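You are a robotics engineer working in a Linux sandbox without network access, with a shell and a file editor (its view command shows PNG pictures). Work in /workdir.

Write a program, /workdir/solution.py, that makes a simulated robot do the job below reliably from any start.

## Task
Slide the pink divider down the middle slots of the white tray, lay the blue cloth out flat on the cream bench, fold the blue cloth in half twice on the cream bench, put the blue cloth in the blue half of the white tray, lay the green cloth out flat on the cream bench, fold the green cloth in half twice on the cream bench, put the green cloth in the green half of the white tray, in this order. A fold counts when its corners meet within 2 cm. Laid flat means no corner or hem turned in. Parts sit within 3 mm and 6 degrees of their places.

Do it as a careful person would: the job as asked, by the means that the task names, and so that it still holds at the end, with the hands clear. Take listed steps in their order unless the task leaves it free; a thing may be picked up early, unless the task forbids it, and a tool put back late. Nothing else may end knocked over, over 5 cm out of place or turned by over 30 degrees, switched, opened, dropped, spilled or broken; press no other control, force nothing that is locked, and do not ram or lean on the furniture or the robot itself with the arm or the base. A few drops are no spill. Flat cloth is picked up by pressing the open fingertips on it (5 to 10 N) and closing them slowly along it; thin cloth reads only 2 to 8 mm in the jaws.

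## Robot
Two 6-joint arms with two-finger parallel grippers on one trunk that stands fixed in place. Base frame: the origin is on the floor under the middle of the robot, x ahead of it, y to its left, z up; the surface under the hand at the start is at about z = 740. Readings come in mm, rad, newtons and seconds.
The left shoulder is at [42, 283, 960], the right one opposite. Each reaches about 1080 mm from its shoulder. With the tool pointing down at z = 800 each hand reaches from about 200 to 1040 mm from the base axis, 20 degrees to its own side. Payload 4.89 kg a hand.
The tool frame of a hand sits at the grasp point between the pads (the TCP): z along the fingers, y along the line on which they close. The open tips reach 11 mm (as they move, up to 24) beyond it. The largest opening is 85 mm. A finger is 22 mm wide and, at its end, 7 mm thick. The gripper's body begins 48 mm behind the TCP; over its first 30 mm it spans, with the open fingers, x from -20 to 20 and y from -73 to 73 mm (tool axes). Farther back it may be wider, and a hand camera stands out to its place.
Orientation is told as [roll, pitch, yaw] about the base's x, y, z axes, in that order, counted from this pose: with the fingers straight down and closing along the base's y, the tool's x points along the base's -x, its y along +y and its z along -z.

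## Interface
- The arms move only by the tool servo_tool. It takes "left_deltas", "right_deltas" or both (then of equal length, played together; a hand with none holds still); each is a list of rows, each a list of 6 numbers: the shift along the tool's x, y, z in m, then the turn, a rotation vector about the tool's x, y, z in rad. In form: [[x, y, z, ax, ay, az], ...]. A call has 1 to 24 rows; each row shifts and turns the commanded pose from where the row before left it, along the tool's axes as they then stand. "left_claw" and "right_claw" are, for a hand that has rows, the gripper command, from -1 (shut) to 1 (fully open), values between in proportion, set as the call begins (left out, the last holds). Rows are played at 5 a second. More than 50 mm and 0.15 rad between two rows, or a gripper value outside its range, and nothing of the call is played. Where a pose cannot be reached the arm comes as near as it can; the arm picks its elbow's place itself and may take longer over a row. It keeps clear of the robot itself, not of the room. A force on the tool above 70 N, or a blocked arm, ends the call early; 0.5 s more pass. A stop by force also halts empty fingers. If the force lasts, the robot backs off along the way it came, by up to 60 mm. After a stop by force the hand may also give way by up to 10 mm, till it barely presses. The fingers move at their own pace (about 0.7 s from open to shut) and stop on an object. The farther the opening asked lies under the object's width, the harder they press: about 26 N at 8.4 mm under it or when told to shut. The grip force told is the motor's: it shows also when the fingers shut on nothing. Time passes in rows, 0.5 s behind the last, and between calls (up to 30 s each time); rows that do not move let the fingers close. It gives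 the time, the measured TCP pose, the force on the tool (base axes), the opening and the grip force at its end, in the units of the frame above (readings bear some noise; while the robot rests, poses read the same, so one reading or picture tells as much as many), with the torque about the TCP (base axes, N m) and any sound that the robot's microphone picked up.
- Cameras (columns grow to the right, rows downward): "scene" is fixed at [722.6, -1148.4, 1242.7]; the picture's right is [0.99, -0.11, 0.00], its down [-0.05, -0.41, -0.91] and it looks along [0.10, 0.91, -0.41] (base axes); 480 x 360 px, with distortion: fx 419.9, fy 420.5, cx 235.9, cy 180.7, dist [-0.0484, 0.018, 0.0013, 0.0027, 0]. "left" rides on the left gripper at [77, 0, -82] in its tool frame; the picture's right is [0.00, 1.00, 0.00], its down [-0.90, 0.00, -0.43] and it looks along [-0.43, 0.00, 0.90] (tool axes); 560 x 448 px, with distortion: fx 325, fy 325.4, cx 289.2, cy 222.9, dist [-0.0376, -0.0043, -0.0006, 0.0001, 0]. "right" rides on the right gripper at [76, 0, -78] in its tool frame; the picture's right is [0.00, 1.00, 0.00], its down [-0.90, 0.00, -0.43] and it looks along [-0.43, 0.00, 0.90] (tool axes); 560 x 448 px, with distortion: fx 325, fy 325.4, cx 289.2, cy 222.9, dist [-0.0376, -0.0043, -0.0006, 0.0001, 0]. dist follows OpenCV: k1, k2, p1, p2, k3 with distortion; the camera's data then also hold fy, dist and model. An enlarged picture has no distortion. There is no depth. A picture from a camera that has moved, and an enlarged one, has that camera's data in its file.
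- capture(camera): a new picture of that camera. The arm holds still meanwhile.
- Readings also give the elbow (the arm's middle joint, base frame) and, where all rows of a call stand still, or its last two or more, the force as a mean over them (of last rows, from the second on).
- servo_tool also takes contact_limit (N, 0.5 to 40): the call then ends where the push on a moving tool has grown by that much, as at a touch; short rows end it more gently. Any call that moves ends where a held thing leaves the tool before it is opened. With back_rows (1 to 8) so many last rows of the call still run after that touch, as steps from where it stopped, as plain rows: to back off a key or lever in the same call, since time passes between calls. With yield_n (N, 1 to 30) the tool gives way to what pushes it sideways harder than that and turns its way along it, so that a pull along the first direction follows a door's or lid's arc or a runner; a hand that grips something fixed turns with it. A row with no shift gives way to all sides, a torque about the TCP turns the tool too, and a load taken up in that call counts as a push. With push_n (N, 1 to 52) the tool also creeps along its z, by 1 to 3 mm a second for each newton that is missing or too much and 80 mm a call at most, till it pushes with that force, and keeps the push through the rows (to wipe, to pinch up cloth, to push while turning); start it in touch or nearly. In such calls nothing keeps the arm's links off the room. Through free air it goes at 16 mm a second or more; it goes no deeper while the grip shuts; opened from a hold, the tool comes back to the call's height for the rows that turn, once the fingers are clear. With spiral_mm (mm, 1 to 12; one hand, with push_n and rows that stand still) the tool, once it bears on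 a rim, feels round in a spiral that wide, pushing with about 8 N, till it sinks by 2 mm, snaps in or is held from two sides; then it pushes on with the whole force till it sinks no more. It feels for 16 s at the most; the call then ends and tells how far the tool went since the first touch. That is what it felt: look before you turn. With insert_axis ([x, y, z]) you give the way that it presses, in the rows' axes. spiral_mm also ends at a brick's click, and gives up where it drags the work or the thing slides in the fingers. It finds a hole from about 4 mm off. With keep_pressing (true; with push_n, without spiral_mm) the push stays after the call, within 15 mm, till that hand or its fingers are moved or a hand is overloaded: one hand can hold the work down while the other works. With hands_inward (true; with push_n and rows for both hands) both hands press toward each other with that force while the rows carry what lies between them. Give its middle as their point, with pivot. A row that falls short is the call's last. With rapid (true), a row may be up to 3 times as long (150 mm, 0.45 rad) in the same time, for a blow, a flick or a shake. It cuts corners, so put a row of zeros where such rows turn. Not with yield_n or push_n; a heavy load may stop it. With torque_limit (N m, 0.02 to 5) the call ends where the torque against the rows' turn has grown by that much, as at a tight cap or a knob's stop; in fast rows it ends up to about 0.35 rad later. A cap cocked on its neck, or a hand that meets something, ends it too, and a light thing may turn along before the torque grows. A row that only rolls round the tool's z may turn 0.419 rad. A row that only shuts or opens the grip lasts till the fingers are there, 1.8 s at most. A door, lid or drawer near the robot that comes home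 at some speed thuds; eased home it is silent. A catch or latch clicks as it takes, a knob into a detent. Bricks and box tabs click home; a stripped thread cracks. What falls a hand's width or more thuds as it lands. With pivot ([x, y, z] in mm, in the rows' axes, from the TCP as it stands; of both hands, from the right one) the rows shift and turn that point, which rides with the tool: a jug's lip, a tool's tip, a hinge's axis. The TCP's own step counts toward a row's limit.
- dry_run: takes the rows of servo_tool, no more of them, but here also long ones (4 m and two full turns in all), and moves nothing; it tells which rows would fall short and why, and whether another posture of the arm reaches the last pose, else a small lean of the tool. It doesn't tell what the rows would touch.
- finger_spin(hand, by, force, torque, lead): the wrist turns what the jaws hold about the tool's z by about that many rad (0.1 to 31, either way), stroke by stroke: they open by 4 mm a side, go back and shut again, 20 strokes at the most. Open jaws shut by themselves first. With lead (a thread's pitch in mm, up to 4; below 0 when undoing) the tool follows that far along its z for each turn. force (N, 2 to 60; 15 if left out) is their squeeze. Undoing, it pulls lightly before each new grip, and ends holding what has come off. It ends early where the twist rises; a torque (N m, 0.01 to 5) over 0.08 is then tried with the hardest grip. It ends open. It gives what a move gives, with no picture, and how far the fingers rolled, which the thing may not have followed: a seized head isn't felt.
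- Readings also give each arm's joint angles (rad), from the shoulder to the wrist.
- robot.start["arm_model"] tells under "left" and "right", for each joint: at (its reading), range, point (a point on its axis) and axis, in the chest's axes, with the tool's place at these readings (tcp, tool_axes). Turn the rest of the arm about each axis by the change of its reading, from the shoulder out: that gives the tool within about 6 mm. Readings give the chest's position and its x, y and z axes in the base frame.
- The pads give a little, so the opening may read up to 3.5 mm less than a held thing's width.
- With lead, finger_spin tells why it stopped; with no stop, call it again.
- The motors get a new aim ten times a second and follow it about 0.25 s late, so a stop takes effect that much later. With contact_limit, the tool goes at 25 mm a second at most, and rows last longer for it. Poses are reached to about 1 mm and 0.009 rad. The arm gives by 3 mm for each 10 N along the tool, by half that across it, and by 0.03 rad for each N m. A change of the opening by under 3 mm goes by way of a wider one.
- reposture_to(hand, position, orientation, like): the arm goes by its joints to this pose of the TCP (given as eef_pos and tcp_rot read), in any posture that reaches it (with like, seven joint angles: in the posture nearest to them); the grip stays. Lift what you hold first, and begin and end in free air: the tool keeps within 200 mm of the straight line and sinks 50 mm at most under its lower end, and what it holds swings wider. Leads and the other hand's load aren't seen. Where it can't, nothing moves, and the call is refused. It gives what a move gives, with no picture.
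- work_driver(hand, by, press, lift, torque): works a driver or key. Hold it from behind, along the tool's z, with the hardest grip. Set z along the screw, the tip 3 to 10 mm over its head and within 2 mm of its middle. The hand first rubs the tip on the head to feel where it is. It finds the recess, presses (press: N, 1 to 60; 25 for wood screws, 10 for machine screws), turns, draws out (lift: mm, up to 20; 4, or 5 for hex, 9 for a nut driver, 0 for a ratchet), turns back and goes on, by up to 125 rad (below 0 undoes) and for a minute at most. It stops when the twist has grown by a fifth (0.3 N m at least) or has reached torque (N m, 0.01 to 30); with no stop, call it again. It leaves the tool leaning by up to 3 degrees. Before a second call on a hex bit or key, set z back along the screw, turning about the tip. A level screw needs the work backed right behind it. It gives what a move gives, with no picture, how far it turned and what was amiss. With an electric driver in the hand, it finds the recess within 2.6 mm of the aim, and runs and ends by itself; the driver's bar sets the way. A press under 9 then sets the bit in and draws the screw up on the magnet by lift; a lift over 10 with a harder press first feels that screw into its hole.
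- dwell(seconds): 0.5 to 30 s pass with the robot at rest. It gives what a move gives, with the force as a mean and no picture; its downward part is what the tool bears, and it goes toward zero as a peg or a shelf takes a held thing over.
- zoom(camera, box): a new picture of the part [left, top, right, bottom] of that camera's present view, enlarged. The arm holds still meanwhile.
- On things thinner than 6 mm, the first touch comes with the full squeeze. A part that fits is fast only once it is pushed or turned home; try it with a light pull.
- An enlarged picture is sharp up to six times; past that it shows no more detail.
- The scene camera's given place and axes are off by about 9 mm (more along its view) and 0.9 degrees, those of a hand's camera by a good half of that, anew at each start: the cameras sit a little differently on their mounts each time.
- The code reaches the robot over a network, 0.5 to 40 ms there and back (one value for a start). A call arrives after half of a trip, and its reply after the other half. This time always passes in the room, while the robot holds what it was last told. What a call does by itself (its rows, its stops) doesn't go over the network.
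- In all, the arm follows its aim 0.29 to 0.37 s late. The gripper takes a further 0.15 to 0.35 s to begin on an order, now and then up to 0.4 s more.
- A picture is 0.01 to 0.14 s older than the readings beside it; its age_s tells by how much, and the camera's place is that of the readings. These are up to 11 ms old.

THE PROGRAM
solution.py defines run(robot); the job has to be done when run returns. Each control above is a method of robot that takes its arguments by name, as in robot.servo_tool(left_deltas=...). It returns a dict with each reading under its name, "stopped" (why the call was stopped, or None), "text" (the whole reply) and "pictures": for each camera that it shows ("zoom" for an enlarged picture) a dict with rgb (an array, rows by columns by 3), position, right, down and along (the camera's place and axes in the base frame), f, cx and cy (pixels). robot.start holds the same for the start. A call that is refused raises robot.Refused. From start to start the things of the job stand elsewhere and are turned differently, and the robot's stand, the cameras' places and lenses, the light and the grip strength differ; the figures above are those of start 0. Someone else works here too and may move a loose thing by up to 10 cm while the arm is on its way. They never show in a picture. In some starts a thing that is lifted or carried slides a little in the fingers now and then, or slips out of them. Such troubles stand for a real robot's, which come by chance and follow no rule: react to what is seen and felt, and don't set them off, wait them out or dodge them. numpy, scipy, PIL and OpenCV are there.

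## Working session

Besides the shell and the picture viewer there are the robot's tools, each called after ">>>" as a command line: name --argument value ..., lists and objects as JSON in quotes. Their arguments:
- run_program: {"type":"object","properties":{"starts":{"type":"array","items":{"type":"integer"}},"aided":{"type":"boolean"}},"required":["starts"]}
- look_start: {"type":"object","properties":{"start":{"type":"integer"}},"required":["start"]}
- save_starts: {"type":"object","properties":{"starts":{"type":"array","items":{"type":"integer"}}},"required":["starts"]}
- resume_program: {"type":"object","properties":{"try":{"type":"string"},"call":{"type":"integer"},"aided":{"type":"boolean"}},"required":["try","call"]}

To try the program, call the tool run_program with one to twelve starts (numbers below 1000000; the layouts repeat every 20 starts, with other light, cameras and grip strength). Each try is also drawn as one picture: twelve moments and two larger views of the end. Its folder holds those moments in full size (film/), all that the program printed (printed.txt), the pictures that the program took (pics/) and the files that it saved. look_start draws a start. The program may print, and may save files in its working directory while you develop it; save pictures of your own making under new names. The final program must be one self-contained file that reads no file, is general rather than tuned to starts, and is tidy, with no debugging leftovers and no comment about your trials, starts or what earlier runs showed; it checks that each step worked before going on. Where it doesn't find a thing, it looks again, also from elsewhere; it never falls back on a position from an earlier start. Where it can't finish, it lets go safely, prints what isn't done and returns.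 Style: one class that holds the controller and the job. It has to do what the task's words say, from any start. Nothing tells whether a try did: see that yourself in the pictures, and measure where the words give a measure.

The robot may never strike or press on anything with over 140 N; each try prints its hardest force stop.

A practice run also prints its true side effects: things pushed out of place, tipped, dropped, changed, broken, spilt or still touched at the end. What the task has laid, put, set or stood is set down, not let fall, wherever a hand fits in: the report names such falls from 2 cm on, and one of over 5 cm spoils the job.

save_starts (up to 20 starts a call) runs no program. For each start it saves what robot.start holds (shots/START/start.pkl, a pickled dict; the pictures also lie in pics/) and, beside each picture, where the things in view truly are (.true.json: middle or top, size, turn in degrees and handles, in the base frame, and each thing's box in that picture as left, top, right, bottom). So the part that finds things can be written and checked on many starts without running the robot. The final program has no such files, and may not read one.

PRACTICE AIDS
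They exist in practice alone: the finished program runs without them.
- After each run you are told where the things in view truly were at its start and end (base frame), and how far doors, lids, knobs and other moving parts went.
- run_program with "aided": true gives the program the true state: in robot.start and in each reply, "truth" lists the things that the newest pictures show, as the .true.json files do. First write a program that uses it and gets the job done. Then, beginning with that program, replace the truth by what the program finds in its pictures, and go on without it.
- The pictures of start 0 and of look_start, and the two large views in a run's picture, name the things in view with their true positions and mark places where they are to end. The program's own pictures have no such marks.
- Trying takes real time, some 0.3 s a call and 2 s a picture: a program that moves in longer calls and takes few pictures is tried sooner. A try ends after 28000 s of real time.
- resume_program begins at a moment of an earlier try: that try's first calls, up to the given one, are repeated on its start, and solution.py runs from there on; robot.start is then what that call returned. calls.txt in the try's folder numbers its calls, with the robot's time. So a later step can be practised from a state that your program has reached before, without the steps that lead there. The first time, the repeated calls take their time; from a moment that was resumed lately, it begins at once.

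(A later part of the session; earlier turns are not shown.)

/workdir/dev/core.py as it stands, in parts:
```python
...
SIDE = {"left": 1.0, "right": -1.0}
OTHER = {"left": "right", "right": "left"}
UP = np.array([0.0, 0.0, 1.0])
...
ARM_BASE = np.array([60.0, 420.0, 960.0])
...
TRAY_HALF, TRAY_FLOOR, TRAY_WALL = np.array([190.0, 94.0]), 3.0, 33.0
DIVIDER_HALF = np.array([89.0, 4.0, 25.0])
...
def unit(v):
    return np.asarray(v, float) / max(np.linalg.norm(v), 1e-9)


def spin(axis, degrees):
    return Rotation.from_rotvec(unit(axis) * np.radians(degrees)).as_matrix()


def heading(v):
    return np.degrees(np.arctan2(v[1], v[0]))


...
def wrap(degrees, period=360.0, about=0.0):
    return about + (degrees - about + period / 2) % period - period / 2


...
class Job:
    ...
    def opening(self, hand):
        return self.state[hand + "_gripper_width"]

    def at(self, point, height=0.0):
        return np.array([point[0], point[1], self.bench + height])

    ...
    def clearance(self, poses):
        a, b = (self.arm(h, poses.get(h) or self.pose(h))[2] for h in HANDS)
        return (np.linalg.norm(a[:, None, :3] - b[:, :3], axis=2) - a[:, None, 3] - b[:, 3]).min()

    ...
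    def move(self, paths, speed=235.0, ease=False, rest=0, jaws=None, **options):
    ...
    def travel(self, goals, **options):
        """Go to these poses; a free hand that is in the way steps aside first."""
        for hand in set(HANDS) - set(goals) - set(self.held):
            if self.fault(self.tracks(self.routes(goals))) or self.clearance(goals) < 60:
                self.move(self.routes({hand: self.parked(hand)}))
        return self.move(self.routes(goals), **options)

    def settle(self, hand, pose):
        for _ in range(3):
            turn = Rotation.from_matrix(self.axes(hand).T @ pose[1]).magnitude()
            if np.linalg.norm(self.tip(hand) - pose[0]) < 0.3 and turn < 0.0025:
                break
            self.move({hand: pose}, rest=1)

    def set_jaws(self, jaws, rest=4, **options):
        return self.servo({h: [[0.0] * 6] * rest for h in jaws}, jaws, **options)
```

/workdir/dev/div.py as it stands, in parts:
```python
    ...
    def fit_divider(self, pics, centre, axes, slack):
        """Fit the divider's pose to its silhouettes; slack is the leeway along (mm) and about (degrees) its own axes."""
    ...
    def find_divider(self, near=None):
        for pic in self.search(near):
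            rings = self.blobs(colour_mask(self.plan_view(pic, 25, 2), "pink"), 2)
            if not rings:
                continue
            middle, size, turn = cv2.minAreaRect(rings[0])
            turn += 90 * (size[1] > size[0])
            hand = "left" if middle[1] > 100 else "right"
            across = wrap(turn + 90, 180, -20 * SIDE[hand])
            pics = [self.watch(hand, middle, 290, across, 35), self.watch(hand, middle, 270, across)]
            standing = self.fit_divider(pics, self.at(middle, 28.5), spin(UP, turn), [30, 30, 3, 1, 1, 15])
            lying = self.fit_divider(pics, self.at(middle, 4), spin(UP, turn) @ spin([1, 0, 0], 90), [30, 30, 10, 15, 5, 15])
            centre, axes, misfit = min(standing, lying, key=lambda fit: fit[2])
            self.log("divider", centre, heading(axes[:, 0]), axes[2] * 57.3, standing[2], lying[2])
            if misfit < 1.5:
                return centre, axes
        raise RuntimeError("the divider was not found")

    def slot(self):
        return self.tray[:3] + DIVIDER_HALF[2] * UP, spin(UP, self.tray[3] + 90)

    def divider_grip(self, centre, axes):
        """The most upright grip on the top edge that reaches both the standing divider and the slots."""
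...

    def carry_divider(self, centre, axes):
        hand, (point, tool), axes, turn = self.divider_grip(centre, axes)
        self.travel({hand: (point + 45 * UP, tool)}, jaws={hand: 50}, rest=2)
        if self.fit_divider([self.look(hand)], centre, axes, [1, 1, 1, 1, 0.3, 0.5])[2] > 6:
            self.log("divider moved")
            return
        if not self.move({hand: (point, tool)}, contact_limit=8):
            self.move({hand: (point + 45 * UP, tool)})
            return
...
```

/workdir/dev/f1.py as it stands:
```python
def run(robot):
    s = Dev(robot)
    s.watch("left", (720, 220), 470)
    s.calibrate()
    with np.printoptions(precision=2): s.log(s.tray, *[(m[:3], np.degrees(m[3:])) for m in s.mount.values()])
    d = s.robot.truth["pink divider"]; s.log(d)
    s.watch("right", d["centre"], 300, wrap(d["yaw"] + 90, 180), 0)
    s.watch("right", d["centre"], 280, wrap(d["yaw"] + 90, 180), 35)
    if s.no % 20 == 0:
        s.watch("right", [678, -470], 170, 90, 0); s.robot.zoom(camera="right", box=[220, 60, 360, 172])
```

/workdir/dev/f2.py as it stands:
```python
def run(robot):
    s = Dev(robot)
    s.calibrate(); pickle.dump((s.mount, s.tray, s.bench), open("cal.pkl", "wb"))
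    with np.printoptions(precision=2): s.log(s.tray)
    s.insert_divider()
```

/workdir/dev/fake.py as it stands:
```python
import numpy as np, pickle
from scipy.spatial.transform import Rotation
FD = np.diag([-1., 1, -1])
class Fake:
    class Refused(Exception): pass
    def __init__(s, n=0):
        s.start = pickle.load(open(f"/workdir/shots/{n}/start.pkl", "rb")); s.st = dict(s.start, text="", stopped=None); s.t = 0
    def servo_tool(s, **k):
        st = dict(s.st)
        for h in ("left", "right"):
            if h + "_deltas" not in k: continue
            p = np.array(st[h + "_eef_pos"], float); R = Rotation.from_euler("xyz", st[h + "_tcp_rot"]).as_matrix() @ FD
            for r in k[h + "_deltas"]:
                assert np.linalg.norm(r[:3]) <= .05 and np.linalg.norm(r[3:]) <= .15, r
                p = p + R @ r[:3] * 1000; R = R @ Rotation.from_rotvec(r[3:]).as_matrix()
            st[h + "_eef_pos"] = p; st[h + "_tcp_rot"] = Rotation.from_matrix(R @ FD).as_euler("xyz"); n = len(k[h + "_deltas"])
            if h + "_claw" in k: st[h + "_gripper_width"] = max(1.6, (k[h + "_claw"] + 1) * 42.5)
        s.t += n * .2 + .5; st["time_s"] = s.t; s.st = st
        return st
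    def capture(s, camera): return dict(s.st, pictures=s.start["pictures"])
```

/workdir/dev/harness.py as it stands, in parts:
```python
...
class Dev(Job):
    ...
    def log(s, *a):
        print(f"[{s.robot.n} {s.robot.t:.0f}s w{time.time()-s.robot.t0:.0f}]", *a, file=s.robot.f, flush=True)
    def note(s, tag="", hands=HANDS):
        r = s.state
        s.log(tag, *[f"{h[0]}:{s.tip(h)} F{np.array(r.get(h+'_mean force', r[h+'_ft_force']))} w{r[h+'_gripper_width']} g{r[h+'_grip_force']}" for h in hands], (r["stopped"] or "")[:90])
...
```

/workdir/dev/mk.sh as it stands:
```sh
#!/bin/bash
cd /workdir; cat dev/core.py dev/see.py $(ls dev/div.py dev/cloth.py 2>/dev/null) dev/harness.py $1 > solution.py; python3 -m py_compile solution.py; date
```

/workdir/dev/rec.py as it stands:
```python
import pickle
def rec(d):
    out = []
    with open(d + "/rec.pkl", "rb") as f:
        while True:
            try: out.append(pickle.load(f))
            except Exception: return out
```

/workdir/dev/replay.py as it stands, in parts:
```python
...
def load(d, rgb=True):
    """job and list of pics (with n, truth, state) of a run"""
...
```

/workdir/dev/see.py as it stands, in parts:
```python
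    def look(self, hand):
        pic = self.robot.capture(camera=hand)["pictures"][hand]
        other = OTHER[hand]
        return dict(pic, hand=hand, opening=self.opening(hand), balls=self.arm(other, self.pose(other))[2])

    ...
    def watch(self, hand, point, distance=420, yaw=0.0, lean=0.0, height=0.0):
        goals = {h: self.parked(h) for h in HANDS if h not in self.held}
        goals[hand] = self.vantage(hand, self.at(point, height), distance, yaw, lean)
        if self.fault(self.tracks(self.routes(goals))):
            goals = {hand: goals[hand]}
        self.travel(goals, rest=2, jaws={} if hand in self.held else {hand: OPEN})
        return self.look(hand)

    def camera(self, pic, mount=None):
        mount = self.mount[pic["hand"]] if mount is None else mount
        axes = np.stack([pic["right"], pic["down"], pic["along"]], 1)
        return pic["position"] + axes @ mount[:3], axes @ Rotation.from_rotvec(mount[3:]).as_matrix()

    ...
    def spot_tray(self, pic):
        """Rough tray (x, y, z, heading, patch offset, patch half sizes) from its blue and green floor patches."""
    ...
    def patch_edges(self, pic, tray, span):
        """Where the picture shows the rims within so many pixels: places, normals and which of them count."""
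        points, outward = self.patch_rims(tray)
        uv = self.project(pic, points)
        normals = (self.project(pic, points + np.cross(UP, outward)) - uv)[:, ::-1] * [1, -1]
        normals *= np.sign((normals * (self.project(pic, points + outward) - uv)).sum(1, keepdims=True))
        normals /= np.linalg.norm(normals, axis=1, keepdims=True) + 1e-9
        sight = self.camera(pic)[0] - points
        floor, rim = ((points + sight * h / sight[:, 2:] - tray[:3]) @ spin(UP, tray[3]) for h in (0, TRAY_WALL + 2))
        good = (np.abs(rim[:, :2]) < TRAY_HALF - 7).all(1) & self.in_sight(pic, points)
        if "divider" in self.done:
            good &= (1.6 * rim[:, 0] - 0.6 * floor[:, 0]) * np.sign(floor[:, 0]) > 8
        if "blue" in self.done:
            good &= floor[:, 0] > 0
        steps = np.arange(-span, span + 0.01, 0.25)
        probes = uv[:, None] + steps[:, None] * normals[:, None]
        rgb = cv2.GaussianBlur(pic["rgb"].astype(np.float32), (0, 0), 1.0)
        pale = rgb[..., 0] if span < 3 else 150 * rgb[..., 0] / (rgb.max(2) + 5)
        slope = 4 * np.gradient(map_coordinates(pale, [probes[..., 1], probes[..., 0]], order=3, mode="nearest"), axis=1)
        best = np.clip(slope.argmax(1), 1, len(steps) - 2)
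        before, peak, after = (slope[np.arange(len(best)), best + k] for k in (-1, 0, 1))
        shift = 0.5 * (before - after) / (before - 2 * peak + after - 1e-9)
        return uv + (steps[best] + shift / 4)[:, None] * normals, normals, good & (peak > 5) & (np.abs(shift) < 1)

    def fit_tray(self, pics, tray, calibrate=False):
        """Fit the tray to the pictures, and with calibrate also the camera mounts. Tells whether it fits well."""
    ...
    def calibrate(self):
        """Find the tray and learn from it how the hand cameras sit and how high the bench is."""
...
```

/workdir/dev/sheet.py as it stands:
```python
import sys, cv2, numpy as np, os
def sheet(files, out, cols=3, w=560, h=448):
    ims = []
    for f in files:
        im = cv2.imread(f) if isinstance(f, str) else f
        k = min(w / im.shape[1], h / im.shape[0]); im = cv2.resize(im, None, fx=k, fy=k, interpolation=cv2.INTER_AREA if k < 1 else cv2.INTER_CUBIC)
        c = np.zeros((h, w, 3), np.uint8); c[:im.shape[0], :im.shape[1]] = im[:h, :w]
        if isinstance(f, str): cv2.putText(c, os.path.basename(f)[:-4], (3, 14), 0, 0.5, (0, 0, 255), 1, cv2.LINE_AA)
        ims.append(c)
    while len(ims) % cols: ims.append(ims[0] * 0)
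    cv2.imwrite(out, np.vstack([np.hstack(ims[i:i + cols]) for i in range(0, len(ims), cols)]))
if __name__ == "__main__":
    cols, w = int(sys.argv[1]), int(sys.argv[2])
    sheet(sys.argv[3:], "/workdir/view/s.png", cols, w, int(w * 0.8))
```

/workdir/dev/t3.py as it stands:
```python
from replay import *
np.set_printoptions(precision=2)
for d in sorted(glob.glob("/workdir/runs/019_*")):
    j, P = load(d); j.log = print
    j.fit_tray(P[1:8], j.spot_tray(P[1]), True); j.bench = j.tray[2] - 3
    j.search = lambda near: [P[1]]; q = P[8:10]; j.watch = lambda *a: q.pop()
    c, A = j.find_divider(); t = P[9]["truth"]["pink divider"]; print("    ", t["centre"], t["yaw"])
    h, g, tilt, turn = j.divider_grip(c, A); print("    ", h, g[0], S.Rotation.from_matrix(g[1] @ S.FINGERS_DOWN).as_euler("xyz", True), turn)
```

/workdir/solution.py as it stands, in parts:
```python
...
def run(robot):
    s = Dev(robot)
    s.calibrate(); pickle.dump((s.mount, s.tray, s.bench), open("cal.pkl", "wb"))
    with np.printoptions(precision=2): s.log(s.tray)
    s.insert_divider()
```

```bash
cd /workdir && python3 - <<'EOF'
p='/workdir/dev/div.py'; s=open(p).read()
s=s.replace("centre, axes, misfit = min(standing, lying, key=lambda fit: fit[2])","centre, axes, misfit = lying if lying[2] < 0.7 * standing[2] else standing")
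open(p,'w').write(s)
EOF
dev/mk.sh dev/f2.py; python3 dev/t3.py
```

```text
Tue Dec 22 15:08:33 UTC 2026
divider [882.21 -98.08 767.56] 62.75583280784387 [-0.34 -0.07 57.3 ] 0.23442668227524877 0.23770224236172877
     [882.0, -98.0, 769.0] -117.0
     right [882.21 -98.06 770.56] [-0.07  0.34 62.76] 0
divider [ 885.67 -175.81  768.51] 125.66218717382164 [-0.22 -0.03 57.3 ] 0.20980539429822542 0.2073366376755037
     [885.0, -176.0, 769.0] -54.0
     right [ 885.66 -175.8   771.51] [ -0.03   0.22 125.66] 0
divider [886.74 -68.44 767.46] 127.50976634166867 [-0.33 -0.13 57.3 ] 0.22764979621429804 0.22574020399763128
     [886.0, -69.0, 769.0] -53.0
     right [886.73 -68.43 770.46] [ -0.13   0.33 127.51] 0
divider [ 869.62 -150.45  767.83] 62.22640081624735 [-0.28 -0.13 57.3 ] 0.22709210782409173 0.24349391300161471
     [869.0, -150.0, 769.0] -118.0
     right [ 869.62 -150.44  770.83] [-0.13  0.28 62.23] 0
divider [886.66 -17.78 767.62] 109.83548108636948 [-0.2  -0.35 57.3 ] 0.31061249310934613 0.2939861195127236
     [887.0, -18.0, 769.0] -70.0
     right [885.65 -18.13 770.58] [ -3.35   0.2  109.84] 0
divider [887.89 -92.22 767.51] 127.08550404504855 [-0.25 -0.29 57.3 ] 0.2079210371987048 0.1981052042013305
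     [888.0, -93.0, 769.0] -53.0
     right [887.87 -92.22 770.51] [ -0.29   0.25 127.09] 0
```

>>> run_program --starts '[10,11,12,13,14,15]' --aided true

```text
start 10: the program crashed; ended at 160 s after 113 calls; force stops 0; side effects: cloth divider is still touched; picture: runs/020_start10/film.png
truly, at the start (base frame, mm): pink divider middle [883.0, 18.0, 769.0], turned -77.0 degrees; blue cloth middle [591.0, 192.0, 758.0], its own corners [[541.0, 289.0, 742.0], [538.0, 195.0, 741.0], [585.0, 93.0, 741.0], [669.0, 233.0, 742.0]], 31% lying open; cream bench top [768.0, -76.0, 740.0], turned -90.0 degrees; blue half of the white tray top [582.0, -386.0, 743.0], turned -90.0 degrees; green cloth middle [808.0, 244.0, 755.0], its own corners [[793.0, 214.0, 745.0], [809.0, 119.0, 741.0], [855.0, 172.0, 741.0], [855.0, 356.0, 741.0]], 37% lying open; green half of the white tray top [774.0, -386.0, 743.0], turned -90.0 degrees; white cloth tray middle [678.0, -386.0, 758.0], turned -90.0 degrees
truly, at the end (base frame, mm): pink divider middle [679.0, -384.0, 861.0], turned -90.0 degrees; blue cloth middle [591.0, 192.0, 758.0], its own corners [[541.0, 289.0, 742.0], [538.0, 195.0, 741.0], [585.0, 93.0, 741.0], [669.0, 233.0, 742.0]], 31% lying open; cream bench top [768.0, -76.0, 740.0], turned -90.0 degrees; blue half of the white tray top [583.0, -379.0, 743.0], turned -90.0 degrees; green cloth middle [808.0, 244.0, 755.0], its own corners [[793.0, 214.0, 745.0], [809.0, 119.0, 741.0], [855.0, 172.0, 741.0], [855.0, 356.0, 741.0]], 37% lying open; green half of the white tray top [775.0, -379.0, 743.0], turned -90.0 degrees; white cloth tray middle [679.0, -379.0, 758.0], turned -90.0 degrees; orange club t-shirt middle [671.0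, 648.0, 785.0], its own corners (two of the hem, then the upper outer ends) [[630.0, 577.0, 742.0], [657.0, 615.0, 741.0], [790.0, 589.0, 745.0], [702.0, 582.0, 744.0]], the middle of its top edge [697.0, 645.0, 841.0], 14% lying open
Traceback (most recent call last):
  File "solution.py", line 547, in run
    s.insert_divider()
    ~~~~~~~~~~~~~~~~^^
  File "solution.py", line 498, in insert_divider
    self.carry_divider(centre, axes)
    ~~~~~~~~~~~~~~~~~~^^^^^^^^^^^^^^
  File "solution.py", line 473, in carry_divider
    pics = [self.look(hand), self.watch(OTHER[hand], self.tray + 0, 380, 60 * SIDE[hand], 35, 70)]
                             ~~~~~~~~~~^^^^^^^^^^^^^^^^^^^^^^^^^^^^^^^^^^^^^^^^^^^^^^^^^^^^^^^^^^
  File "solution.py", line 228, in watch
    self.travel(goals, rest=2, jaws={} if hand in self.held else {hand: OPEN})
    ~~~~~~~~~~~^^^^^^^^^^^^^^^^^^^^^^^^^^^^^^^^^^^^^^^^^^^^^^^^^^^^^^^^^^^^^^^
  File "solution.py", line 196, in travel
    return self.move(self.routes(goals), **options)
           ~~~~~~~~~^^^^^^^^^^^^^^^^^^^^^^^^^^^^^^^
  File "solution.py", line 165, in move
    raise RuntimeError(fault)
RuntimeError: the hands would meet

start 11: the program crashed; ended at 49 s after 30 calls; force stops 0; side effects: cloth divider is still touched; picture: runs/020_start11/film.png
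truly, at the start (base frame, mm): pink divider middle [896.0, -152.0, 769.0], turned -107.0 degrees; blue cloth middle [591.0, 192.0, 758.0], its own corners [[541.0, 289.0, 742.0], [538.0, 195.0, 741.0], [585.0, 93.0, 741.0], [669.0, 233.0, 742.0]], 31% lying open; cream bench top [768.0, -76.0, 740.0], turned -90.0 degrees; blue half of the white tray top [582.0, -386.0, 743.0], turned -90.0 degrees; green cloth middle [808.0, 244.0, 755.0], its own corners [[793.0, 214.0, 745.0], [809.0, 119.0, 741.0], [855.0, 172.0, 741.0], [855.0, 356.0, 741.0]], 37% lying open; green half of the white tray top [774.0, -386.0, 743.0], turned -90.0 degrees; white cloth tray middle [678.0, -386.0, 758.0], turned -90.0 degrees; orange club t-shirt middle [671.0, 648.0, 785.0], its own corners (two of the hem, then the upper outer ends) [[630.0, 577.0, 742.0], [657.0, 615.0, 741.0], [790.0, 589.0, 745.0], [702.0, 582.0, 744.0]], the middle of its top edge [697.0, 645.0, 841.0], 14% lying open
truly, at the end (base frame, mm): pink divider middle [677.0, -388.0, 860.0], turned -90.0 degrees; blue cloth middle [591.0, 192.0, 758.0], its own corners [[541.0, 289.0, 742.0], [538.0, 195.0, 741.0], [585.0, 93.0, 741.0], [669.0, 233.0, 742.0]], 31% lying open; cream bench top [768.0, -76.0, 740.0], turned -90.0 degrees; blue half of the white tray top [582.0, -386.0, 743.0], turned -90.0 degrees; green cloth middle [808.0, 244.0, 755.0], its own corners [[793.0, 214.0, 745.0], [809.0, 119.0, 741.0], [855.0, 172.0, 741.0], [855.0, 356.0, 741.0]], 37% lying open; green half of the white tray top [774.0, -386.0, 743.0], turned -90.0 degrees; white cloth tray middle [678.0, -386.0, 758.0], turned -90.0 degrees; wooden stand middle [896.0, -153.0, 749.0], turned -107.0 degrees; orange club t-shirt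 middle [671.0, 648.0, 785.0], its own corners (two of the hem, then the upper outer ends) [[630.0, 577.0, 742.0], [657.0, 615.0, 741.0], [790.0, 589.0, 745.0], [702.0, 582.0, 744.0]], the middle of its top edge [697.0, 645.0, 841.0], 14% lying open
Traceback (most recent call last):
  File "solution.py", line 547, in run
    s.insert_divider()
    ~~~~~~~~~~~~~~~~^^
  File "solution.py", line 498, in insert_divider
    self.carry_divider(centre, axes)
    ~~~~~~~~~~~~~~~~~~^^^^^^^^^^^^^^
  File "solution.py", line 473, in carry_divider
    pics = [self.look(hand), self.watch(OTHER[hand], self.tray + 0, 380, 60 * SIDE[hand], 35, 70)]
                             ~~~~~~~~~~^^^^^^^^^^^^^^^^^^^^^^^^^^^^^^^^^^^^^^^^^^^^^^^^^^^^^^^^^^
  File "solution.py", line 228, in watch
    self.travel(goals, rest=2, jaws={} if hand in self.held else {hand: OPEN})
    ~~~~~~~~~~~^^^^^^^^^^^^^^^^^^^^^^^^^^^^^^^^^^^^^^^^^^^^^^^^^^^^^^^^^^^^^^^
  File "solution.py", line 196, in travel
    return self.move(self.routes(goals), **options)
           ~~~~~~~~~^^^^^^^^^^^^^^^^^^^^^^^^^^^^^^^
  File "solution.py", line 165, in move
    raise RuntimeError(fault)
RuntimeError: the hands would meet

start 12: the program crashed; ended at 50 s after 30 calls; force stops 0; side effects: cloth divider is still touched; picture: runs/020_start12/film.png
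truly, at the start (base frame, mm): pink divider middle [897.0, -122.0, 769.0], turned -71.0 degrees; blue cloth middle [591.0, 192.0, 758.0], its own corners [[541.0, 290.0, 742.0], [538.0, 196.0, 741.0], [584.0, 94.0, 741.0], [669.0, 233.0, 742.0]], 31% lying open; cream bench top [768.0, -76.0, 740.0], turned -90.0 degrees; blue half of the white tray top [582.0, -386.0, 743.0], turned -90.0 degrees; green cloth middle [808.0, 245.0, 755.0], its own corners [[793.0, 214.0, 745.0], [809.0, 119.0, 741.0], [855.0, 172.0, 741.0], [855.0, 357.0, 741.0]], 37% lying open; green half of the white tray top [774.0, -386.0, 743.0], turned -90.0 degrees; white cloth tray middle [678.0, -386.0, 758.0], turned -90.0 degrees; wooden stand middle [897.0, -122.0, 749.0], turned -71.0 degrees
truly, at the end (base frame, mm): pink divider middle [675.0, -387.0, 860.0], turned -90.0 degrees; blue cloth middle [591.0, 192.0, 758.0], its own corners [[541.0, 290.0, 742.0], [538.0, 196.0, 741.0], [584.0, 94.0, 741.0], [669.0, 233.0, 742.0]], 31% lying open; blue half of the white tray top [582.0, -386.0, 743.0], turned -90.0 degrees; green cloth middle [808.0, 245.0, 755.0], its own corners [[793.0, 214.0, 745.0], [809.0, 119.0, 741.0], [855.0, 172.0, 741.0], [855.0, 357.0, 741.0]], 37% lying open; green half of the white tray top [774.0, -386.0, 743.0], turned -90.0 degrees; white cloth tray middle [678.0, -386.0, 758.0], turned -90.0 degrees; wooden stand middle [897.0, -122.0, 749.0], turned -71.0 degrees; orange club t-shirt middle [671.0, 648.0, 785.0], its own corners (two of the hem, then the upper outer ends) [[630.0, 577.0, 742.0], [656.0, 616.0, 741.0], [789.0, 590.0, 745.0], [702.0, 583.0, 744.0]], the middle of its top edge [697.0, 646.0, 841.0], 14% lying open
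Traceback (most recent call last):
  File "solution.py", line 547, in run
    s.insert_divider()
    ~~~~~~~~~~~~~~~~^^
  File "solution.py", line 498, in insert_divider
    self.carry_divider(centre, axes)
    ~~~~~~~~~~~~~~~~~~^^^^^^^^^^^^^^
  File "solution.py", line 473, in carry_divider
    pics = [self.look(hand), self.watch(OTHER[hand], self.tray + 0, 380, 60 * SIDE[hand], 35, 70)]
                             ~~~~~~~~~~^^^^^^^^^^^^^^^^^^^^^^^^^^^^^^^^^^^^^^^^^^^^^^^^^^^^^^^^^^
  File "solution.py", line 228, in watch
    self.travel(goals, rest=2, jaws={} if hand in self.held else {hand: OPEN})
    ~~~~~~~~~~~^^^^^^^^^^^^^^^^^^^^^^^^^^^^^^^^^^^^^^^^^^^^^^^^^^^^^^^^^^^^^^^
  File "solution.py", line 196, in travel
    return self.move(self.routes(goals), **options)
           ~~~~~~~~~^^^^^^^^^^^^^^^^^^^^^^^^^^^^^^^
  File "solution.py", line 165, in move
    raise RuntimeError(fault)
RuntimeError: the hands would meet

start 13: the program crashed; ended at 49 s after 30 calls; force stops 0; side effects: cloth divider is still touched; picture: runs/020_start13/film.png
truly, at the start (base frame, mm): pink divider middle [865.0, -55.0, 769.0], turned -103.0 degrees; blue cloth middle [591.0, 192.0, 758.0], its own corners [[541.0, 289.0, 742.0], [538.0, 195.0, 741.0], [585.0, 93.0, 741.0], [669.0, 233.0, 742.0]], 31% lying open; cream bench top [768.0, -76.0, 740.0], turned -90.0 degrees; blue half of the white tray top [582.0, -386.0, 743.0], turned -90.0 degrees; green cloth middle [808.0, 244.0, 755.0], its own corners [[793.0, 214.0, 745.0], [809.0, 119.0, 741.0], [855.0, 172.0, 741.0], [855.0, 356.0, 741.0]], 37% lying open; green half of the white tray top [774.0, -386.0, 743.0], turned -90.0 degrees; white cloth tray middle [678.0, -386.0, 758.0],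 turned -90.0 degrees
truly, at the end (base frame, mm): pink divider middle [679.0, -386.0, 858.0], turned -90.0 degrees; blue cloth middle [591.0, 192.0, 758.0], its own corners [[541.0, 289.0, 742.0], [538.0, 195.0, 741.0], [585.0, 93.0, 741.0], [669.0, 233.0, 742.0]], 31% lying open; blue half of the white tray top [582.0, -386.0, 743.0], turned -90.0 degrees; green cloth middle [808.0, 244.0, 755.0], its own corners [[793.0, 214.0, 745.0], [809.0, 119.0, 741.0], [855.0, 172.0, 741.0], [855.0, 356.0, 741.0]], 37% lying open; green half of the white tray top [774.0, -386.0, 743.0], turned -90.0 degrees; white cloth tray middle [678.0, -386.0, 758.0], turned -90.0 degrees; orange club t-shirt middle [671.0, 648.0, 785.0], its own corners (two of the hem, then the upper outer ends) [[630.0, 577.0, 742.0], [657.0, 615.0, 741.0], [790.0, 589.0, 745.0], [702.0, 582.0, 744.0]], the middle of its top edge [697.0, 645.0, 841.0], 14% lying open; wooden stand middle [865.0, -55.0, 749.0], turned -103.0 degrees
Traceback (most recent call last):
  File "solution.py", line 547, in run
    s.insert_divider()
    ~~~~~~~~~~~~~~~~^^
  File "solution.py", line 498, in insert_divider
    self.carry_divider(centre, axes)
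    ~~~~~~~~~~~~~~~~~~^^^^^^^^^^^^^^
  File "solution.py", line 473, in carry_divider
    pics = [self.look(hand), self.watch(OTHER[hand], self.tray + 0, 380, 60 * SIDE[hand], 35, 70)]
                             ~~~~~~~~~~^^^^^^^^^^^^^^^^^^^^^^^^^^^^^^^^^^^^^^^^^^^^^^^^^^^^^^^^^^
  File "solution.py", line 228, in watch
    self.travel(goals, rest=2, jaws={} if hand in self.held else {hand: OPEN})
    ~~~~~~~~~~~^^^^^^^^^^^^^^^^^^^^^^^^^^^^^^^^^^^^^^^^^^^^^^^^^^^^^^^^^^^^^^^
  File "solution.py", line 196, in travel
    return self.move(self.routes(goals), **options)
           ~~~~~~~~~^^^^^^^^^^^^^^^^^^^^^^^^^^^^^^^
  File "solution.py", line 165, in move
    raise RuntimeError(fault)
RuntimeError: the hands would meet

start 14: the program crashed; ended at 49 s after 30 calls; force stops 0; side effects: cloth divider is still touched; picture: runs/020_start14/film.png
truly, at the start (base frame, mm): pink divider middle [899.0, -42.0, 769.0], turned -65.0 degrees; blue cloth middle [591.0, 192.0, 758.0], its own corners [[541.0, 289.0, 742.0], [538.0, 195.0, 741.0], [585.0, 93.0, 741.0], [669.0, 233.0, 742.0]], 31% lying open; cream bench top [768.0, -76.0, 740.0], turned -90.0 degrees; blue half of the white tray top [582.0, -386.0, 743.0], turned -90.0 degrees; green cloth middle [808.0, 244.0, 755.0], its own corners [[793.0, 214.0, 745.0], [809.0, 119.0, 741.0], [855.0, 172.0, 741.0], [855.0, 356.0, 741.0]], 37% lying open; green half of the white tray top [774.0, -386.0, 743.0], turned -90.0 degrees; white cloth tray middle [678.0, -386.0, 758.0], turned -90.0 degrees; wooden stand middle [899.0, -42.0, 749.0], turned -65.0 degrees; orange club t-shirt middle [671.0, 648.0, 785.0], its own corners (two of the hem, then the upper outer ends) [[630.0, 577.0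, 742.0], [657.0, 615.0, 741.0], [790.0, 589.0, 745.0], [702.0, 582.0, 744.0]], the middle of its top edge [697.0, 645.0, 841.0], 14% lying open
truly, at the end (base frame, mm): pink divider middle [678.0, -385.0, 860.0], turned -90.0 degrees; blue cloth middle [591.0, 192.0, 758.0], its own corners [[541.0, 289.0, 742.0], [538.0, 195.0, 741.0], [585.0, 93.0, 741.0], [669.0, 233.0, 742.0]], 31% lying open; cream bench top [768.0, -76.0, 740.0], turned -90.0 degrees; blue half of the white tray top [582.0, -386.0, 743.0], turned -90.0 degrees; green cloth middle [808.0, 244.0, 755.0], its own corners [[793.0, 214.0, 745.0], [809.0, 119.0, 741.0], [855.0, 172.0, 741.0], [855.0, 356.0, 741.0]], 37% lying open; green half of the white tray top [774.0, -386.0, 743.0], turned -90.0 degrees; white cloth tray middle [678.0, -386.0, 758.0], turned -90.0 degrees; orange club t-shirt middle [671.0, 648.0, 785.0], its own corners (two of the hem, then the upper outer ends) [[630.0, 577.0, 742.0], [657.0, 615.0, 741.0], [790.0, 589.0, 745.0], [702.0, 582.0, 744.0]], the middle of its top edge [697.0, 645.0, 841.0], 14% lying open; wooden stand middle [900.0, -42.0, 749.0], turned -65.0 degrees
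Traceback (most recent call last):
  File "solution.py", line 547, in run
    s.insert_divider()
    ~~~~~~~~~~~~~~~~^^
  File "solution.py", line 498, in insert_divider
    self.carry_divider(centre, axes)
    ~~~~~~~~~~~~~~~~~~^^^^^^^^^^^^^^
  File "solution.py", line 473, in carry_divider
    pics = [self.look(hand), self.watch(OTHER[hand], self.tray + 0, 380, 60 * SIDE[hand], 35, 70)]
                             ~~~~~~~~~~^^^^^^^^^^^^^^^^^^^^^^^^^^^^^^^^^^^^^^^^^^^^^^^^^^^^^^^^^^
  File "solution.py", line 228, in watch
    self.travel(goals, rest=2, jaws={} if hand in self.held else {hand: OPEN})
    ~~~~~~~~~~~^^^^^^^^^^^^^^^^^^^^^^^^^^^^^^^^^^^^^^^^^^^^^^^^^^^^^^^^^^^^^^^
  File "solution.py", line 196, in travel
    return self.move(self.routes(goals), **options)
           ~~~~~~~~~^^^^^^^^^^^^^^^^^^^^^^^^^^^^^^^
  File "solution.py", line 165, in move
    raise RuntimeError(fault)
RuntimeError: the hands would meet

start 15: the program crashed; ended at 49 s after 30 calls; force stops 0; side effects: cloth divider is still touched; picture: runs/020_start15/film.png
truly, at the start (base frame, mm): pink divider middle [904.0, -150.0, 769.0], turned -108.0 degrees; blue cloth middle [591.0, 192.0, 758.0], its own corners [[541.0, 290.0, 742.0], [538.0, 196.0, 741.0], [584.0, 94.0, 741.0], [669.0, 233.0, 742.0]], 31% lying open; cream bench top [768.0, -76.0, 740.0], turned -90.0 degrees; blue half of the white tray top [582.0, -386.0, 743.0], turned -90.0 degrees; green cloth middle [808.0, 245.0, 755.0], its own corners [[793.0, 214.0, 745.0], [809.0, 119.0, 741.0], [855.0, 172.0, 741.0], [855.0, 357.0, 741.0]], 37% lying open; green half of the white tray top [774.0, -386.0, 743.0], turned -90.0 degrees; white cloth tray middle [678.0, -386.0, 758.0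], turned -90.0 degrees
truly, at the end (base frame, mm): pink divider middle [679.0, -387.0, 859.0], turned -90.0 degrees; blue cloth middle [591.0, 192.0, 758.0], its own corners [[541.0, 290.0, 742.0], [538.0, 196.0, 741.0], [584.0, 94.0, 741.0], [669.0, 233.0, 742.0]], 31% lying open; cream bench top [768.0, -76.0, 740.0], turned -90.0 degrees; blue half of the white tray top [582.0, -386.0, 743.0], turned -90.0 degrees; green cloth middle [808.0, 245.0, 755.0], its own corners [[793.0, 214.0, 745.0], [809.0, 119.0, 741.0], [855.0, 172.0, 741.0], [855.0, 357.0, 741.0]], 37% lying open; green half of the white tray top [774.0, -386.0, 743.0], turned -90.0 degrees; white cloth tray middle [678.0, -386.0, 758.0], turned -90.0 degrees; wooden stand middle [904.0, -150.0, 749.0], turned -108.0 degrees; orange club t-shirt middle [671.0, 648.0, 785.0], its own corners (two of the hem, then the upper outer ends) [[630.0, 577.0, 742.0], [656.0, 616.0, 741.0], [789.0, 590.0, 745.0], [702.0, 583.0, 744.0]], the middle of its top edge [697.0, 646.0, 841.0], 14% lying open
Traceback (most recent call last):
  File "solution.py", line 547, in run
    s.insert_divider()
    ~~~~~~~~~~~~~~~~^^
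  File "solution.py", line 498, in insert_divider
    self.carry_divider(centre, axes)
    ~~~~~~~~~~~~~~~~~~^^^^^^^^^^^^^^
  File "solution.py", line 473, in carry_divider
    pics = [self.look(hand), self.watch(OTHER[hand], self.tray + 0, 380, 60 * SIDE[hand], 35, 70)]
                             ~~~~~~~~~~^^^^^^^^^^^^^^^^^^^^^^^^^^^^^^^^^^^^^^^^^^^^^^^^^^^^^^^^^^
  File "solution.py", line 228, in watch
    self.travel(goals, rest=2, jaws={} if hand in self.held else {hand: OPEN})
    ~~~~~~~~~~~^^^^^^^^^^^^^^^^^^^^^^^^^^^^^^^^^^^^^^^^^^^^^^^^^^^^^^^^^^^^^^^
  File "solution.py", line 196, in travel
    return self.move(self.routes(goals), **options)
           ~~~~~~~~~^^^^^^^^^^^^^^^^^^^^^^^^^^^^^^^
  File "solution.py", line 165, in move
    raise RuntimeError(fault)
RuntimeError: the hands would meet
```

```bash
cd /workdir; for d in runs/020_*; do echo $d; cat $d/log.txt | sed "s/'name': 'pink divider', //; s/'size': .178.0, 8.0, 50.0., //" | cut -c1-200 | head -14; done
```

```text
runs/020_start10
[14 25s w39] [ 678.18 -386.28  743.26    0.17   96.74   80.71   79.74]
[20 33s w54] divider [884.1  18.  767.4] 103.2274549375675 [-0.  -0.7 57.3] 0.19543349280712907 0.20132737278164914
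[27 44s w71] grip r:[885.4  18.3 771.2] F[-0.1  0.   0.2] w7.7 g24.8 
[32 54s w94] tray True [ 6784.1 -3862.6  7432.6     1.8   967.4   807.1   797.4]
[32 54s w94] in hand [ 48.3   0.3 167.2] [   0.1 -191.7    5.6] 2.8657431850891566 [ 676.8 -380.5  839.7] {'centre': [677.0, -384.0, 858.0], 'yaw': -90.0, 'tilt': 0, 'foot_top_z': [833.0, 884.0]}
[37 59s w106] tray True [ 6783.2 -3857.6  7432.6     1.7   967.4   807.1   797.4]
[41 64s w117] down r:[ 679.2 -381.9  797.5] F[-0.7 -0.3 -0.6] w7.7 g24.9 stopped in row 1 (right hand): the force on the tool changed by as much as was asked; the 
[41 64s w117] [0.9 0.4 8.4]
[46 76s w143] tray True [ 6791.7 -3847.2  7432.6     0.3   967.4   807.1   797.4]
[46 76s w143] in hand [ -59.9   -0.3 -150.5] [ -0.1 144.5  -2.2] 0.9082355955183345 [ 678.4 -383.5  873.8] {'centre': [679.0, -384.0, 877.0], 'yaw': -91.0, 'tilt': 18, 'foot_top_z': [825.0, 929.0]}
[51 81s w153] tray True [ 6790.9 -3847.2  7432.6     0.2   967.4   807.1   797.4]
[55 86s w162] down r:[ 679.7 -386.8  794.8] F[ 0.  -0.3 -0.7] w7.7 g24.0 stopped in row 1 (right hand): the force on the tool changed by as much as was asked; the 
[55 86s w162] [ 0.6 -0.7 21.7]
[59 89s w171] tray True [ 6790.8 -3847.6  7432.6     0.2   967.4   807.1   797.4]
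runs/020_start11
[14 26s w41] [ 678.27 -386.25  744.09   -0.12   96.57   80.43   79.34]
[20 34s w55] divider [ 895.7 -152.7  768.6] 72.96561644825937 [ 0.3  0.  57.3] 0.2809656019996041 0.26435631007574667
[27 45s w71] grip r:[ 896.3 -152.6  772.3] F[-0.1  0.1 -0.1] w7.7 g38.1 
runs/020_start12
[14 26s w40] [ 677.47 -385.41  743.85    0.06   96.63   80.47   79.42]
[20 34s w53] divider [ 896.8 -121.8  767.5] 108.80987195407867 [-0.3 -0.8 57.3] 0.2735563444421094 0.3079092393426308
[27 45s w70] grip r:[ 896.7 -122.5  771. ] F[-0.2  0.   0.1] w8.2 g27.1 
runs/020_start13
[14 25s w40] [ 678.29 -386.39  744.13    0.08   97.     80.86   79.85]
[20 33s w54] divider [865.1 -56.  768.4] 76.97684772249673 [ 0.6 -0.2 57.3] 0.2518668100235226 0.2435644066496181
[27 44s w69] grip r:[865.4 -56.1 771.8] F[-0.2  0.  -0.1] w8.2 g33.3 
runs/020_start14
[14 25s w42] [ 677.96 -385.53  743.21    0.25   96.69   80.59   79.65]
[20 33s w56] divider [899.  -42.4 767.8] 115.38924769844878 [ 0.2 -0.4 57.3] 0.19529334686084465 1.5883390924896972
[27 44s w72] grip r:[898.8 -42.5 772. ] F[-0.  -0.2  0.2] w7.9 g22.7 
runs/020_start15
[14 26s w39] [ 678.14 -385.68  744.07   -0.01   96.77   80.61   79.55]
[20 34s w53] divider [ 904.6 -150.1  768.2] 71.66641123077363 [ 0.2 -0.3 57.3] 0.24096676838426845 0.209330300587645
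[27 45s w69] grip r:[ 905.  -150.   771.4] F[0.2 0.  0.1] w7.8 g25.7 
```

```bash
cd /workdir && python3 dev/sheet.py 4 400 $(ls runs/020_start10/pics/*.png | grep -v /000_ | sed -n '11,14p') $(ls runs/020_start12/pics/*.png | tail -2) $(ls runs/020_start11/pics/*.png | tail -1) $(ls runs/020_start13/pics/*.png | tail -1); python3 - <<'EOF'
import sys; sys.path.insert(0,'/workdir/dev')
from rec import rec
for n,name,kw,r,p in rec('/workdir/runs/020_start12')[20:]:
    print(n,name,len(kw.get('right_deltas',[])),r.get('time_s'),r.get('right_eef_pos'),r.get('right_tcp_rot'))
EOF
```

```text
21 servo_tool 13 37.3 [895.8, -121.4, 840.6] [-0.016, 0.005, 1.897]
22 capture 0 None None None
23 servo_tool 1 39.8 [897.2, -122.1, 793.1] [-0.016, 0.005, 1.897]
24 servo_tool 2 40.9 [895.9, -121.7, 795.1] [-0.016, 0.005, 1.897]
25 servo_tool 2 42.0 [896.7, -121.1, 795.0] [-0.016, 0.005, 1.897]
26 servo_tool 2 43.1 [896.5, -122.4, 795.0] [-0.009, 0.007, 1.906]
27 servo_tool 1 45.2 [896.5, -122.4, 795.0] [-0.007, 0.007, 1.906]
28 servo_tool 3 46.5 [896.1, -122.4, 839.8] [-0.009, 0.007, 1.906]
29 servo_tool 13 49.8 [675.3, -386.7, 886.0] [-0.002, 0.003, 1.573]
30 capture 0 None None None
```

View /workdir/view/s.png

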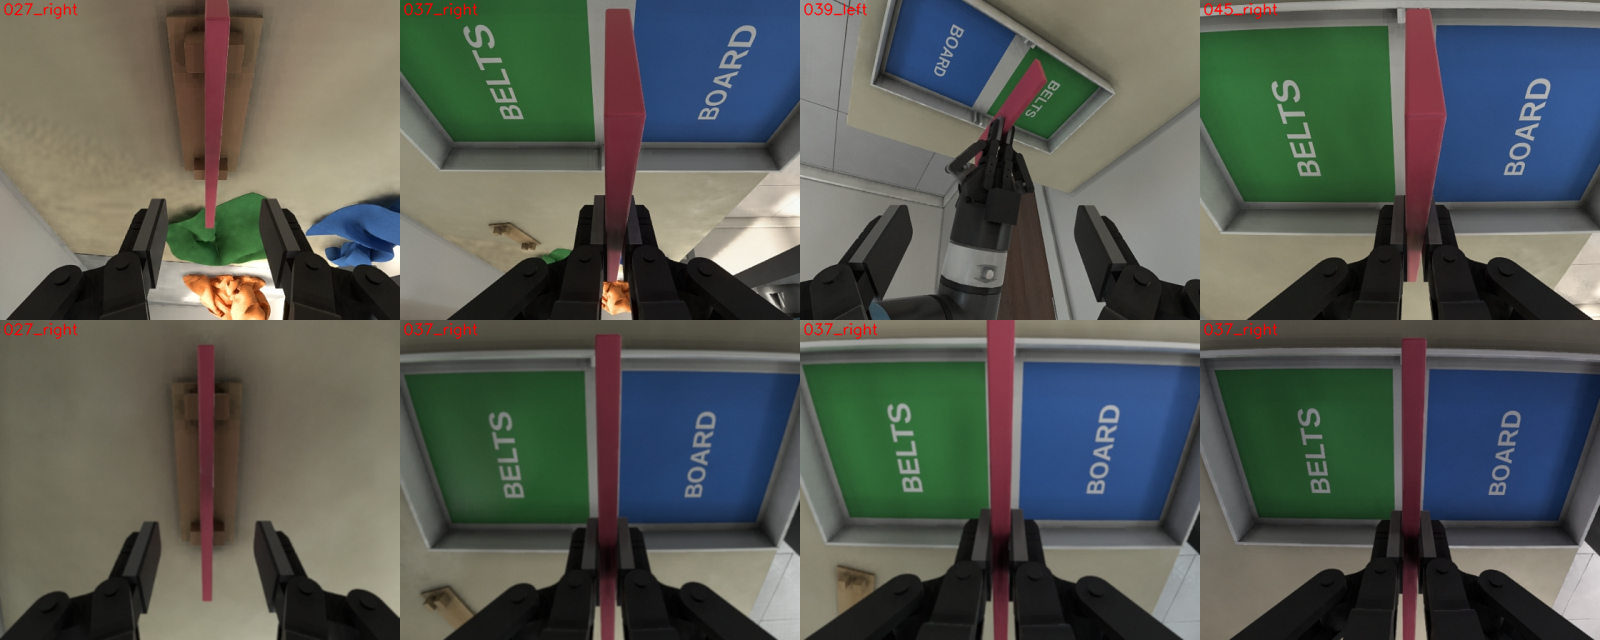

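```bash
cd /workdir && python3 - <<'EOF'
p='/workdir/dev/div.py'; s=open(p).read()
s=s[:s.index("    def carry_divider")]+'''    def take_divider(self, centre, axes):
        """Grip and lift the divider. Gives the hand, the divider's pose in it, and its turn in the slots."""
        hand, (point, tool), leaning, turn = self.divider_grip(centre, axes)
        self.travel({hand: (point + 45 * UP, tool)}, jaws={hand: 50}, rest=2)
        moved = self.fit_divider([self.look(hand)], centre, axes, [4, 4, 0.1, 0.1, 0.1, 2])
        self.log("moved", moved[0] - centre, moved[2])
        if np.linalg.norm(moved[0] - centre) > 5 or moved[2] > 4:
            return None
        if not self.move({hand: (point, tool)}, contact_limit=8):
            self.move({hand: (point + 45 * UP, tool)})
            return None
        self.set_jaws({hand: 0}, rest=1)
        tip, tool = self.pose(hand)
        length, thickness = unit(tool.T @ leaning[:, 0] * [1, 0, 1]), np.round(tool.T @ leaning[:, 1])
        self.held[hand] = "divider"
        self.move({hand: (tip + 45 * UP, None)}, speed=80)
        return hand, (tool.T @ (centre - tip) * [1, 0, 1], np.c_[length, thickness, np.cross(length, thickness)]), turn

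    def placing(self, hold, centre, axes):
        """The hand's pose that brings the held divider to this pose."""
        tool = axes @ hold[1].T
        return centre - tool @ hold[0], tool

    def check_hold(self, hand, hold, turn):
        """Show the divider to the other camera. Gives its pose in the hand, or None if it is gone."""
        spot = self.at([600, 170 * SIDE[hand]], 130)
        facing = heading(spot - ARM_BASE * [1, -SIDE[hand], 1])
        shown = self.placing(hold, spot, spin(UP, wrap(facing + 90, 180, self.tray[3] + 90 + turn)))
        self.travel({hand: shown}, ease=True)
        if self.opening(hand) < 3:
            return None
        pic = self.watch(OTHER[hand], spot, 260, facing, 55, 130)
        tip, tool = self.pose(hand)
        centre, axes, misfit = self.fit_divider([pic], tip + tool @ hold[0], tool @ hold[1], [10, 0.3, 10, 0.1, 10, 0.3])
        seen = tool.T @ (centre - tip), tool.T @ axes
        self.log("in hand", seen[0] - hold[0], Rotation.from_matrix(hold[1].T @ seen[1]).as_rotvec() * 57.3, misfit, centre, self.robot.truth.get("pink divider"))
        slipped = np.linalg.norm(seen[0] - hold[0]) > 2.2 or Rotation.from_matrix(hold[1].T @ seen[1]).magnitude() > 0.016
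        return seen if slipped and misfit < 1.5 else hold

    def slide_in(self, hand, hold, turn, aside):
        """One lower corner into its slot and against the wall, then the other, then down. Tells whether it is home."""
        def pose(height, along=0.0, tilt=0.0):
            seat, axes = self.slot()
            axes = axes @ spin(UP, turn)
            corner = DIVIDER_HALF * [1, 0, -1]
            tilted = axes @ spin([0, 1, 0], tilt)
            return self.placing(hold, seat + axes @ (corner + [along, aside, height]) - tilted @ corner, tilted)

        self.travel({hand: pose(TRAY_WALL + 30, -2, 5)}, ease=True, rest=2)
        if not self.fit_tray([self.look(hand)], self.tray):
            self.find_tray(hand)
            return False
        self.log("tray", self.tray * 10)
        self.move({hand: pose(TRAY_WALL + 5, -2, 5)}, rest=1)
        steps = [[pose(TRAY_WALL - 9, -2, 5)], [pose(TRAY_WALL - 9, 2, 5), pose(TRAY_WALL - 9, 2)], [pose(20, 1), pose(-4, 1)]]
        for path in steps:
            ok = self.move({hand: path}, contact_limit=8)
            self.note("step", [hand]); self.log(self.tip(hand) - path[-1][0], Rotation.from_matrix(self.axes(hand) @ path[-1][1].T).as_rotvec() * 57.3)
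            if not ok:
                break
        if self.tip(hand)[2] - pose(0)[0][2] < 5:
            return True
        self.move({hand: (self.tip(hand) + 45 * UP, None)}, speed=80)
        return False

    def insert_divider(self):
        near = None
        for _ in range(6):
            centre, axes = self.find_divider(near)
            seat, seat_axes = self.slot()
            if np.linalg.norm(centre - seat) < 4 and abs(axes[:, 1] @ seat_axes[:, 1]) > 0.997:
                return
            near = centre
            taken = self.take_divider(centre, axes)
            if taken is None:
                continue
            hand, hold, turn = taken
            for aside in (0, 0, 1.5, -1.5, 3, -3):
                hold = self.check_hold(hand, hold, turn)
                if hold is None or self.slide_in(hand, hold, turn, aside):
                    break
            self.set_jaws({hand: 40}, rest=1)
            del self.held[hand]
            self.move({hand: (self.tip(hand) + 50 * UP, None)})
            self.find_tray(hand)
            near = self.tray
        raise RuntimeError("the divider would not go into its slots")

'''
open(p,'w').write(s)
p='/workdir/dev/see.py'; s=open(p).read()
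s+='''    def find_tray(self, hand):
        """Bring the tray's place up to date, also if it has been moved."""
        for distance in (300, 450, 520):
            pic = self.watch(hand, self.tray, distance, wrap(self.tray[3] + 90, 180, -60 * SIDE[hand]))
            if self.fit_tray([pic], self.tray):
                return
            tray = self.spot_tray(pic)
            if tray is not None and self.fit_tray([pic], np.r_[tray[:4], self.tray[4:]]):
                return
        raise RuntimeError("the tray was lost from sight")

'''
s=s.replace('''        if "divider" in self.done:
            good &= (1.6''','''        if self.tray is not None:
            good &= (1.6''')
open(p,'w').write(s)
p='/workdir/dev/core.py'; s=open(p).read()
a=s.index("    def settle"); b=s.index("    def set_jaws")
s=s[:a]+s[b:]
open(p,'w').write(s)
p='/workdir/dev/harness.py'; s=open(p).read()
s+='''def run(robot):
    import traceback
    s = Dev(robot)
    try: main(s)
    except Exception as e: s.log("CRASH", " < ".join(f"{f.name}:{f.lineno}" for f in traceback.extract_tb(e.__traceback__)[::-1]), repr(e))
'''
open(p,'w').write(s)
EOF
cat > dev/f2.py <<'EOF'
def main(s):
    s.calibrate(); pickle.dump((s.mount, s.tray, s.bench), open("cal.pkl", "wb"))
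    with np.printoptions(precision=2): s.log(s.tray)
    s.insert_divider()
EOF
dev/mk.sh dev/f2.py; cat > dev/t2.py <<'EOF'
from replay import *
from fake import Fake
for n in range(20):
    j = S.Job(Fake(n)); j.tray = np.array([678, -386, 743, 0, 97, 80, 80.]); j.log = j.note = lambda *a: None; j.robot.truth = {}
    j.fit_divider = lambda p, c, a, s: (c, a, 0); j.fit_tray = lambda *a: True
    t = [t for f in glob.glob(f"/workdir/shots/{n}/pics/*.true.json") for t in json.load(open(f))["things"] if t["name"] == "pink divider"][0]
    try:
        j.watch("right", t["centre"], 270, wrap(t["yaw"] + 90, 180, 20) if 0 else S.wrap(t["yaw"] + 90, 180, 20))
        h, hold, turn = j.take_divider(np.array(t["centre"]), S.spin(S.UP, t["yaw"]))
        j.check_hold(h, hold, turn); c = j.clearance({}); j.slide_in(h, hold, turn, 0); print(n, h, int(c), int(j.robot.t), end="; ")
    except RuntimeError as e: print(n, e)
EOF
python3 dev/t2.py
```

```text
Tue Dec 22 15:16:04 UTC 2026
0 right 504 16; 1 right 504 16; 2 right 504 17; 3 right 514 16; 4 right 504 16; 5 right 504 16; 6 right 504 16; 7 right 504 16; 8 right 504 16; 9 right 504 17; 10 right 524 16; 11 right 504 16; 12 right 504 16; 13 right 504 16; 14 right 504 16; 15 right 504 16; 16 right 504 16; 17 right 514 16; 18 right 504 16; 19 right 504 16; 
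```

```bash
cd /workdir && sed -i 's/max(1.6, (k/max(s.thick, (k/; s/    class Refused(Exception): pass/    class Refused(Exception): pass\n    thick = 7.7/' dev/fake.py && python3 dev/t2.py
```

```text
0 right 29 19; 1 right 29 20; 2 right 29 20; 3 right 31 19; 4 right 29 19; 5 right 29 19; 6 right 29 19; 7 right 29 19; 8 right 29 19; 9 right 29 20; 10 right 42 19; 11 right 29 19; 12 right 29 19; 13 right 29 19; 14 right 29 19; 15 right 29 19; 16 right 29 19; 17 right 31 19; 18 right 29 19; 19 right 29 19; 
```

```bash
cd /workdir && sed -i 's/spot, 260, facing, 55, 130/spot, 290, facing, 58, 130/' dev/div.py && dev/mk.sh dev/f2.py
```

```text
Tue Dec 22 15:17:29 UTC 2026
```

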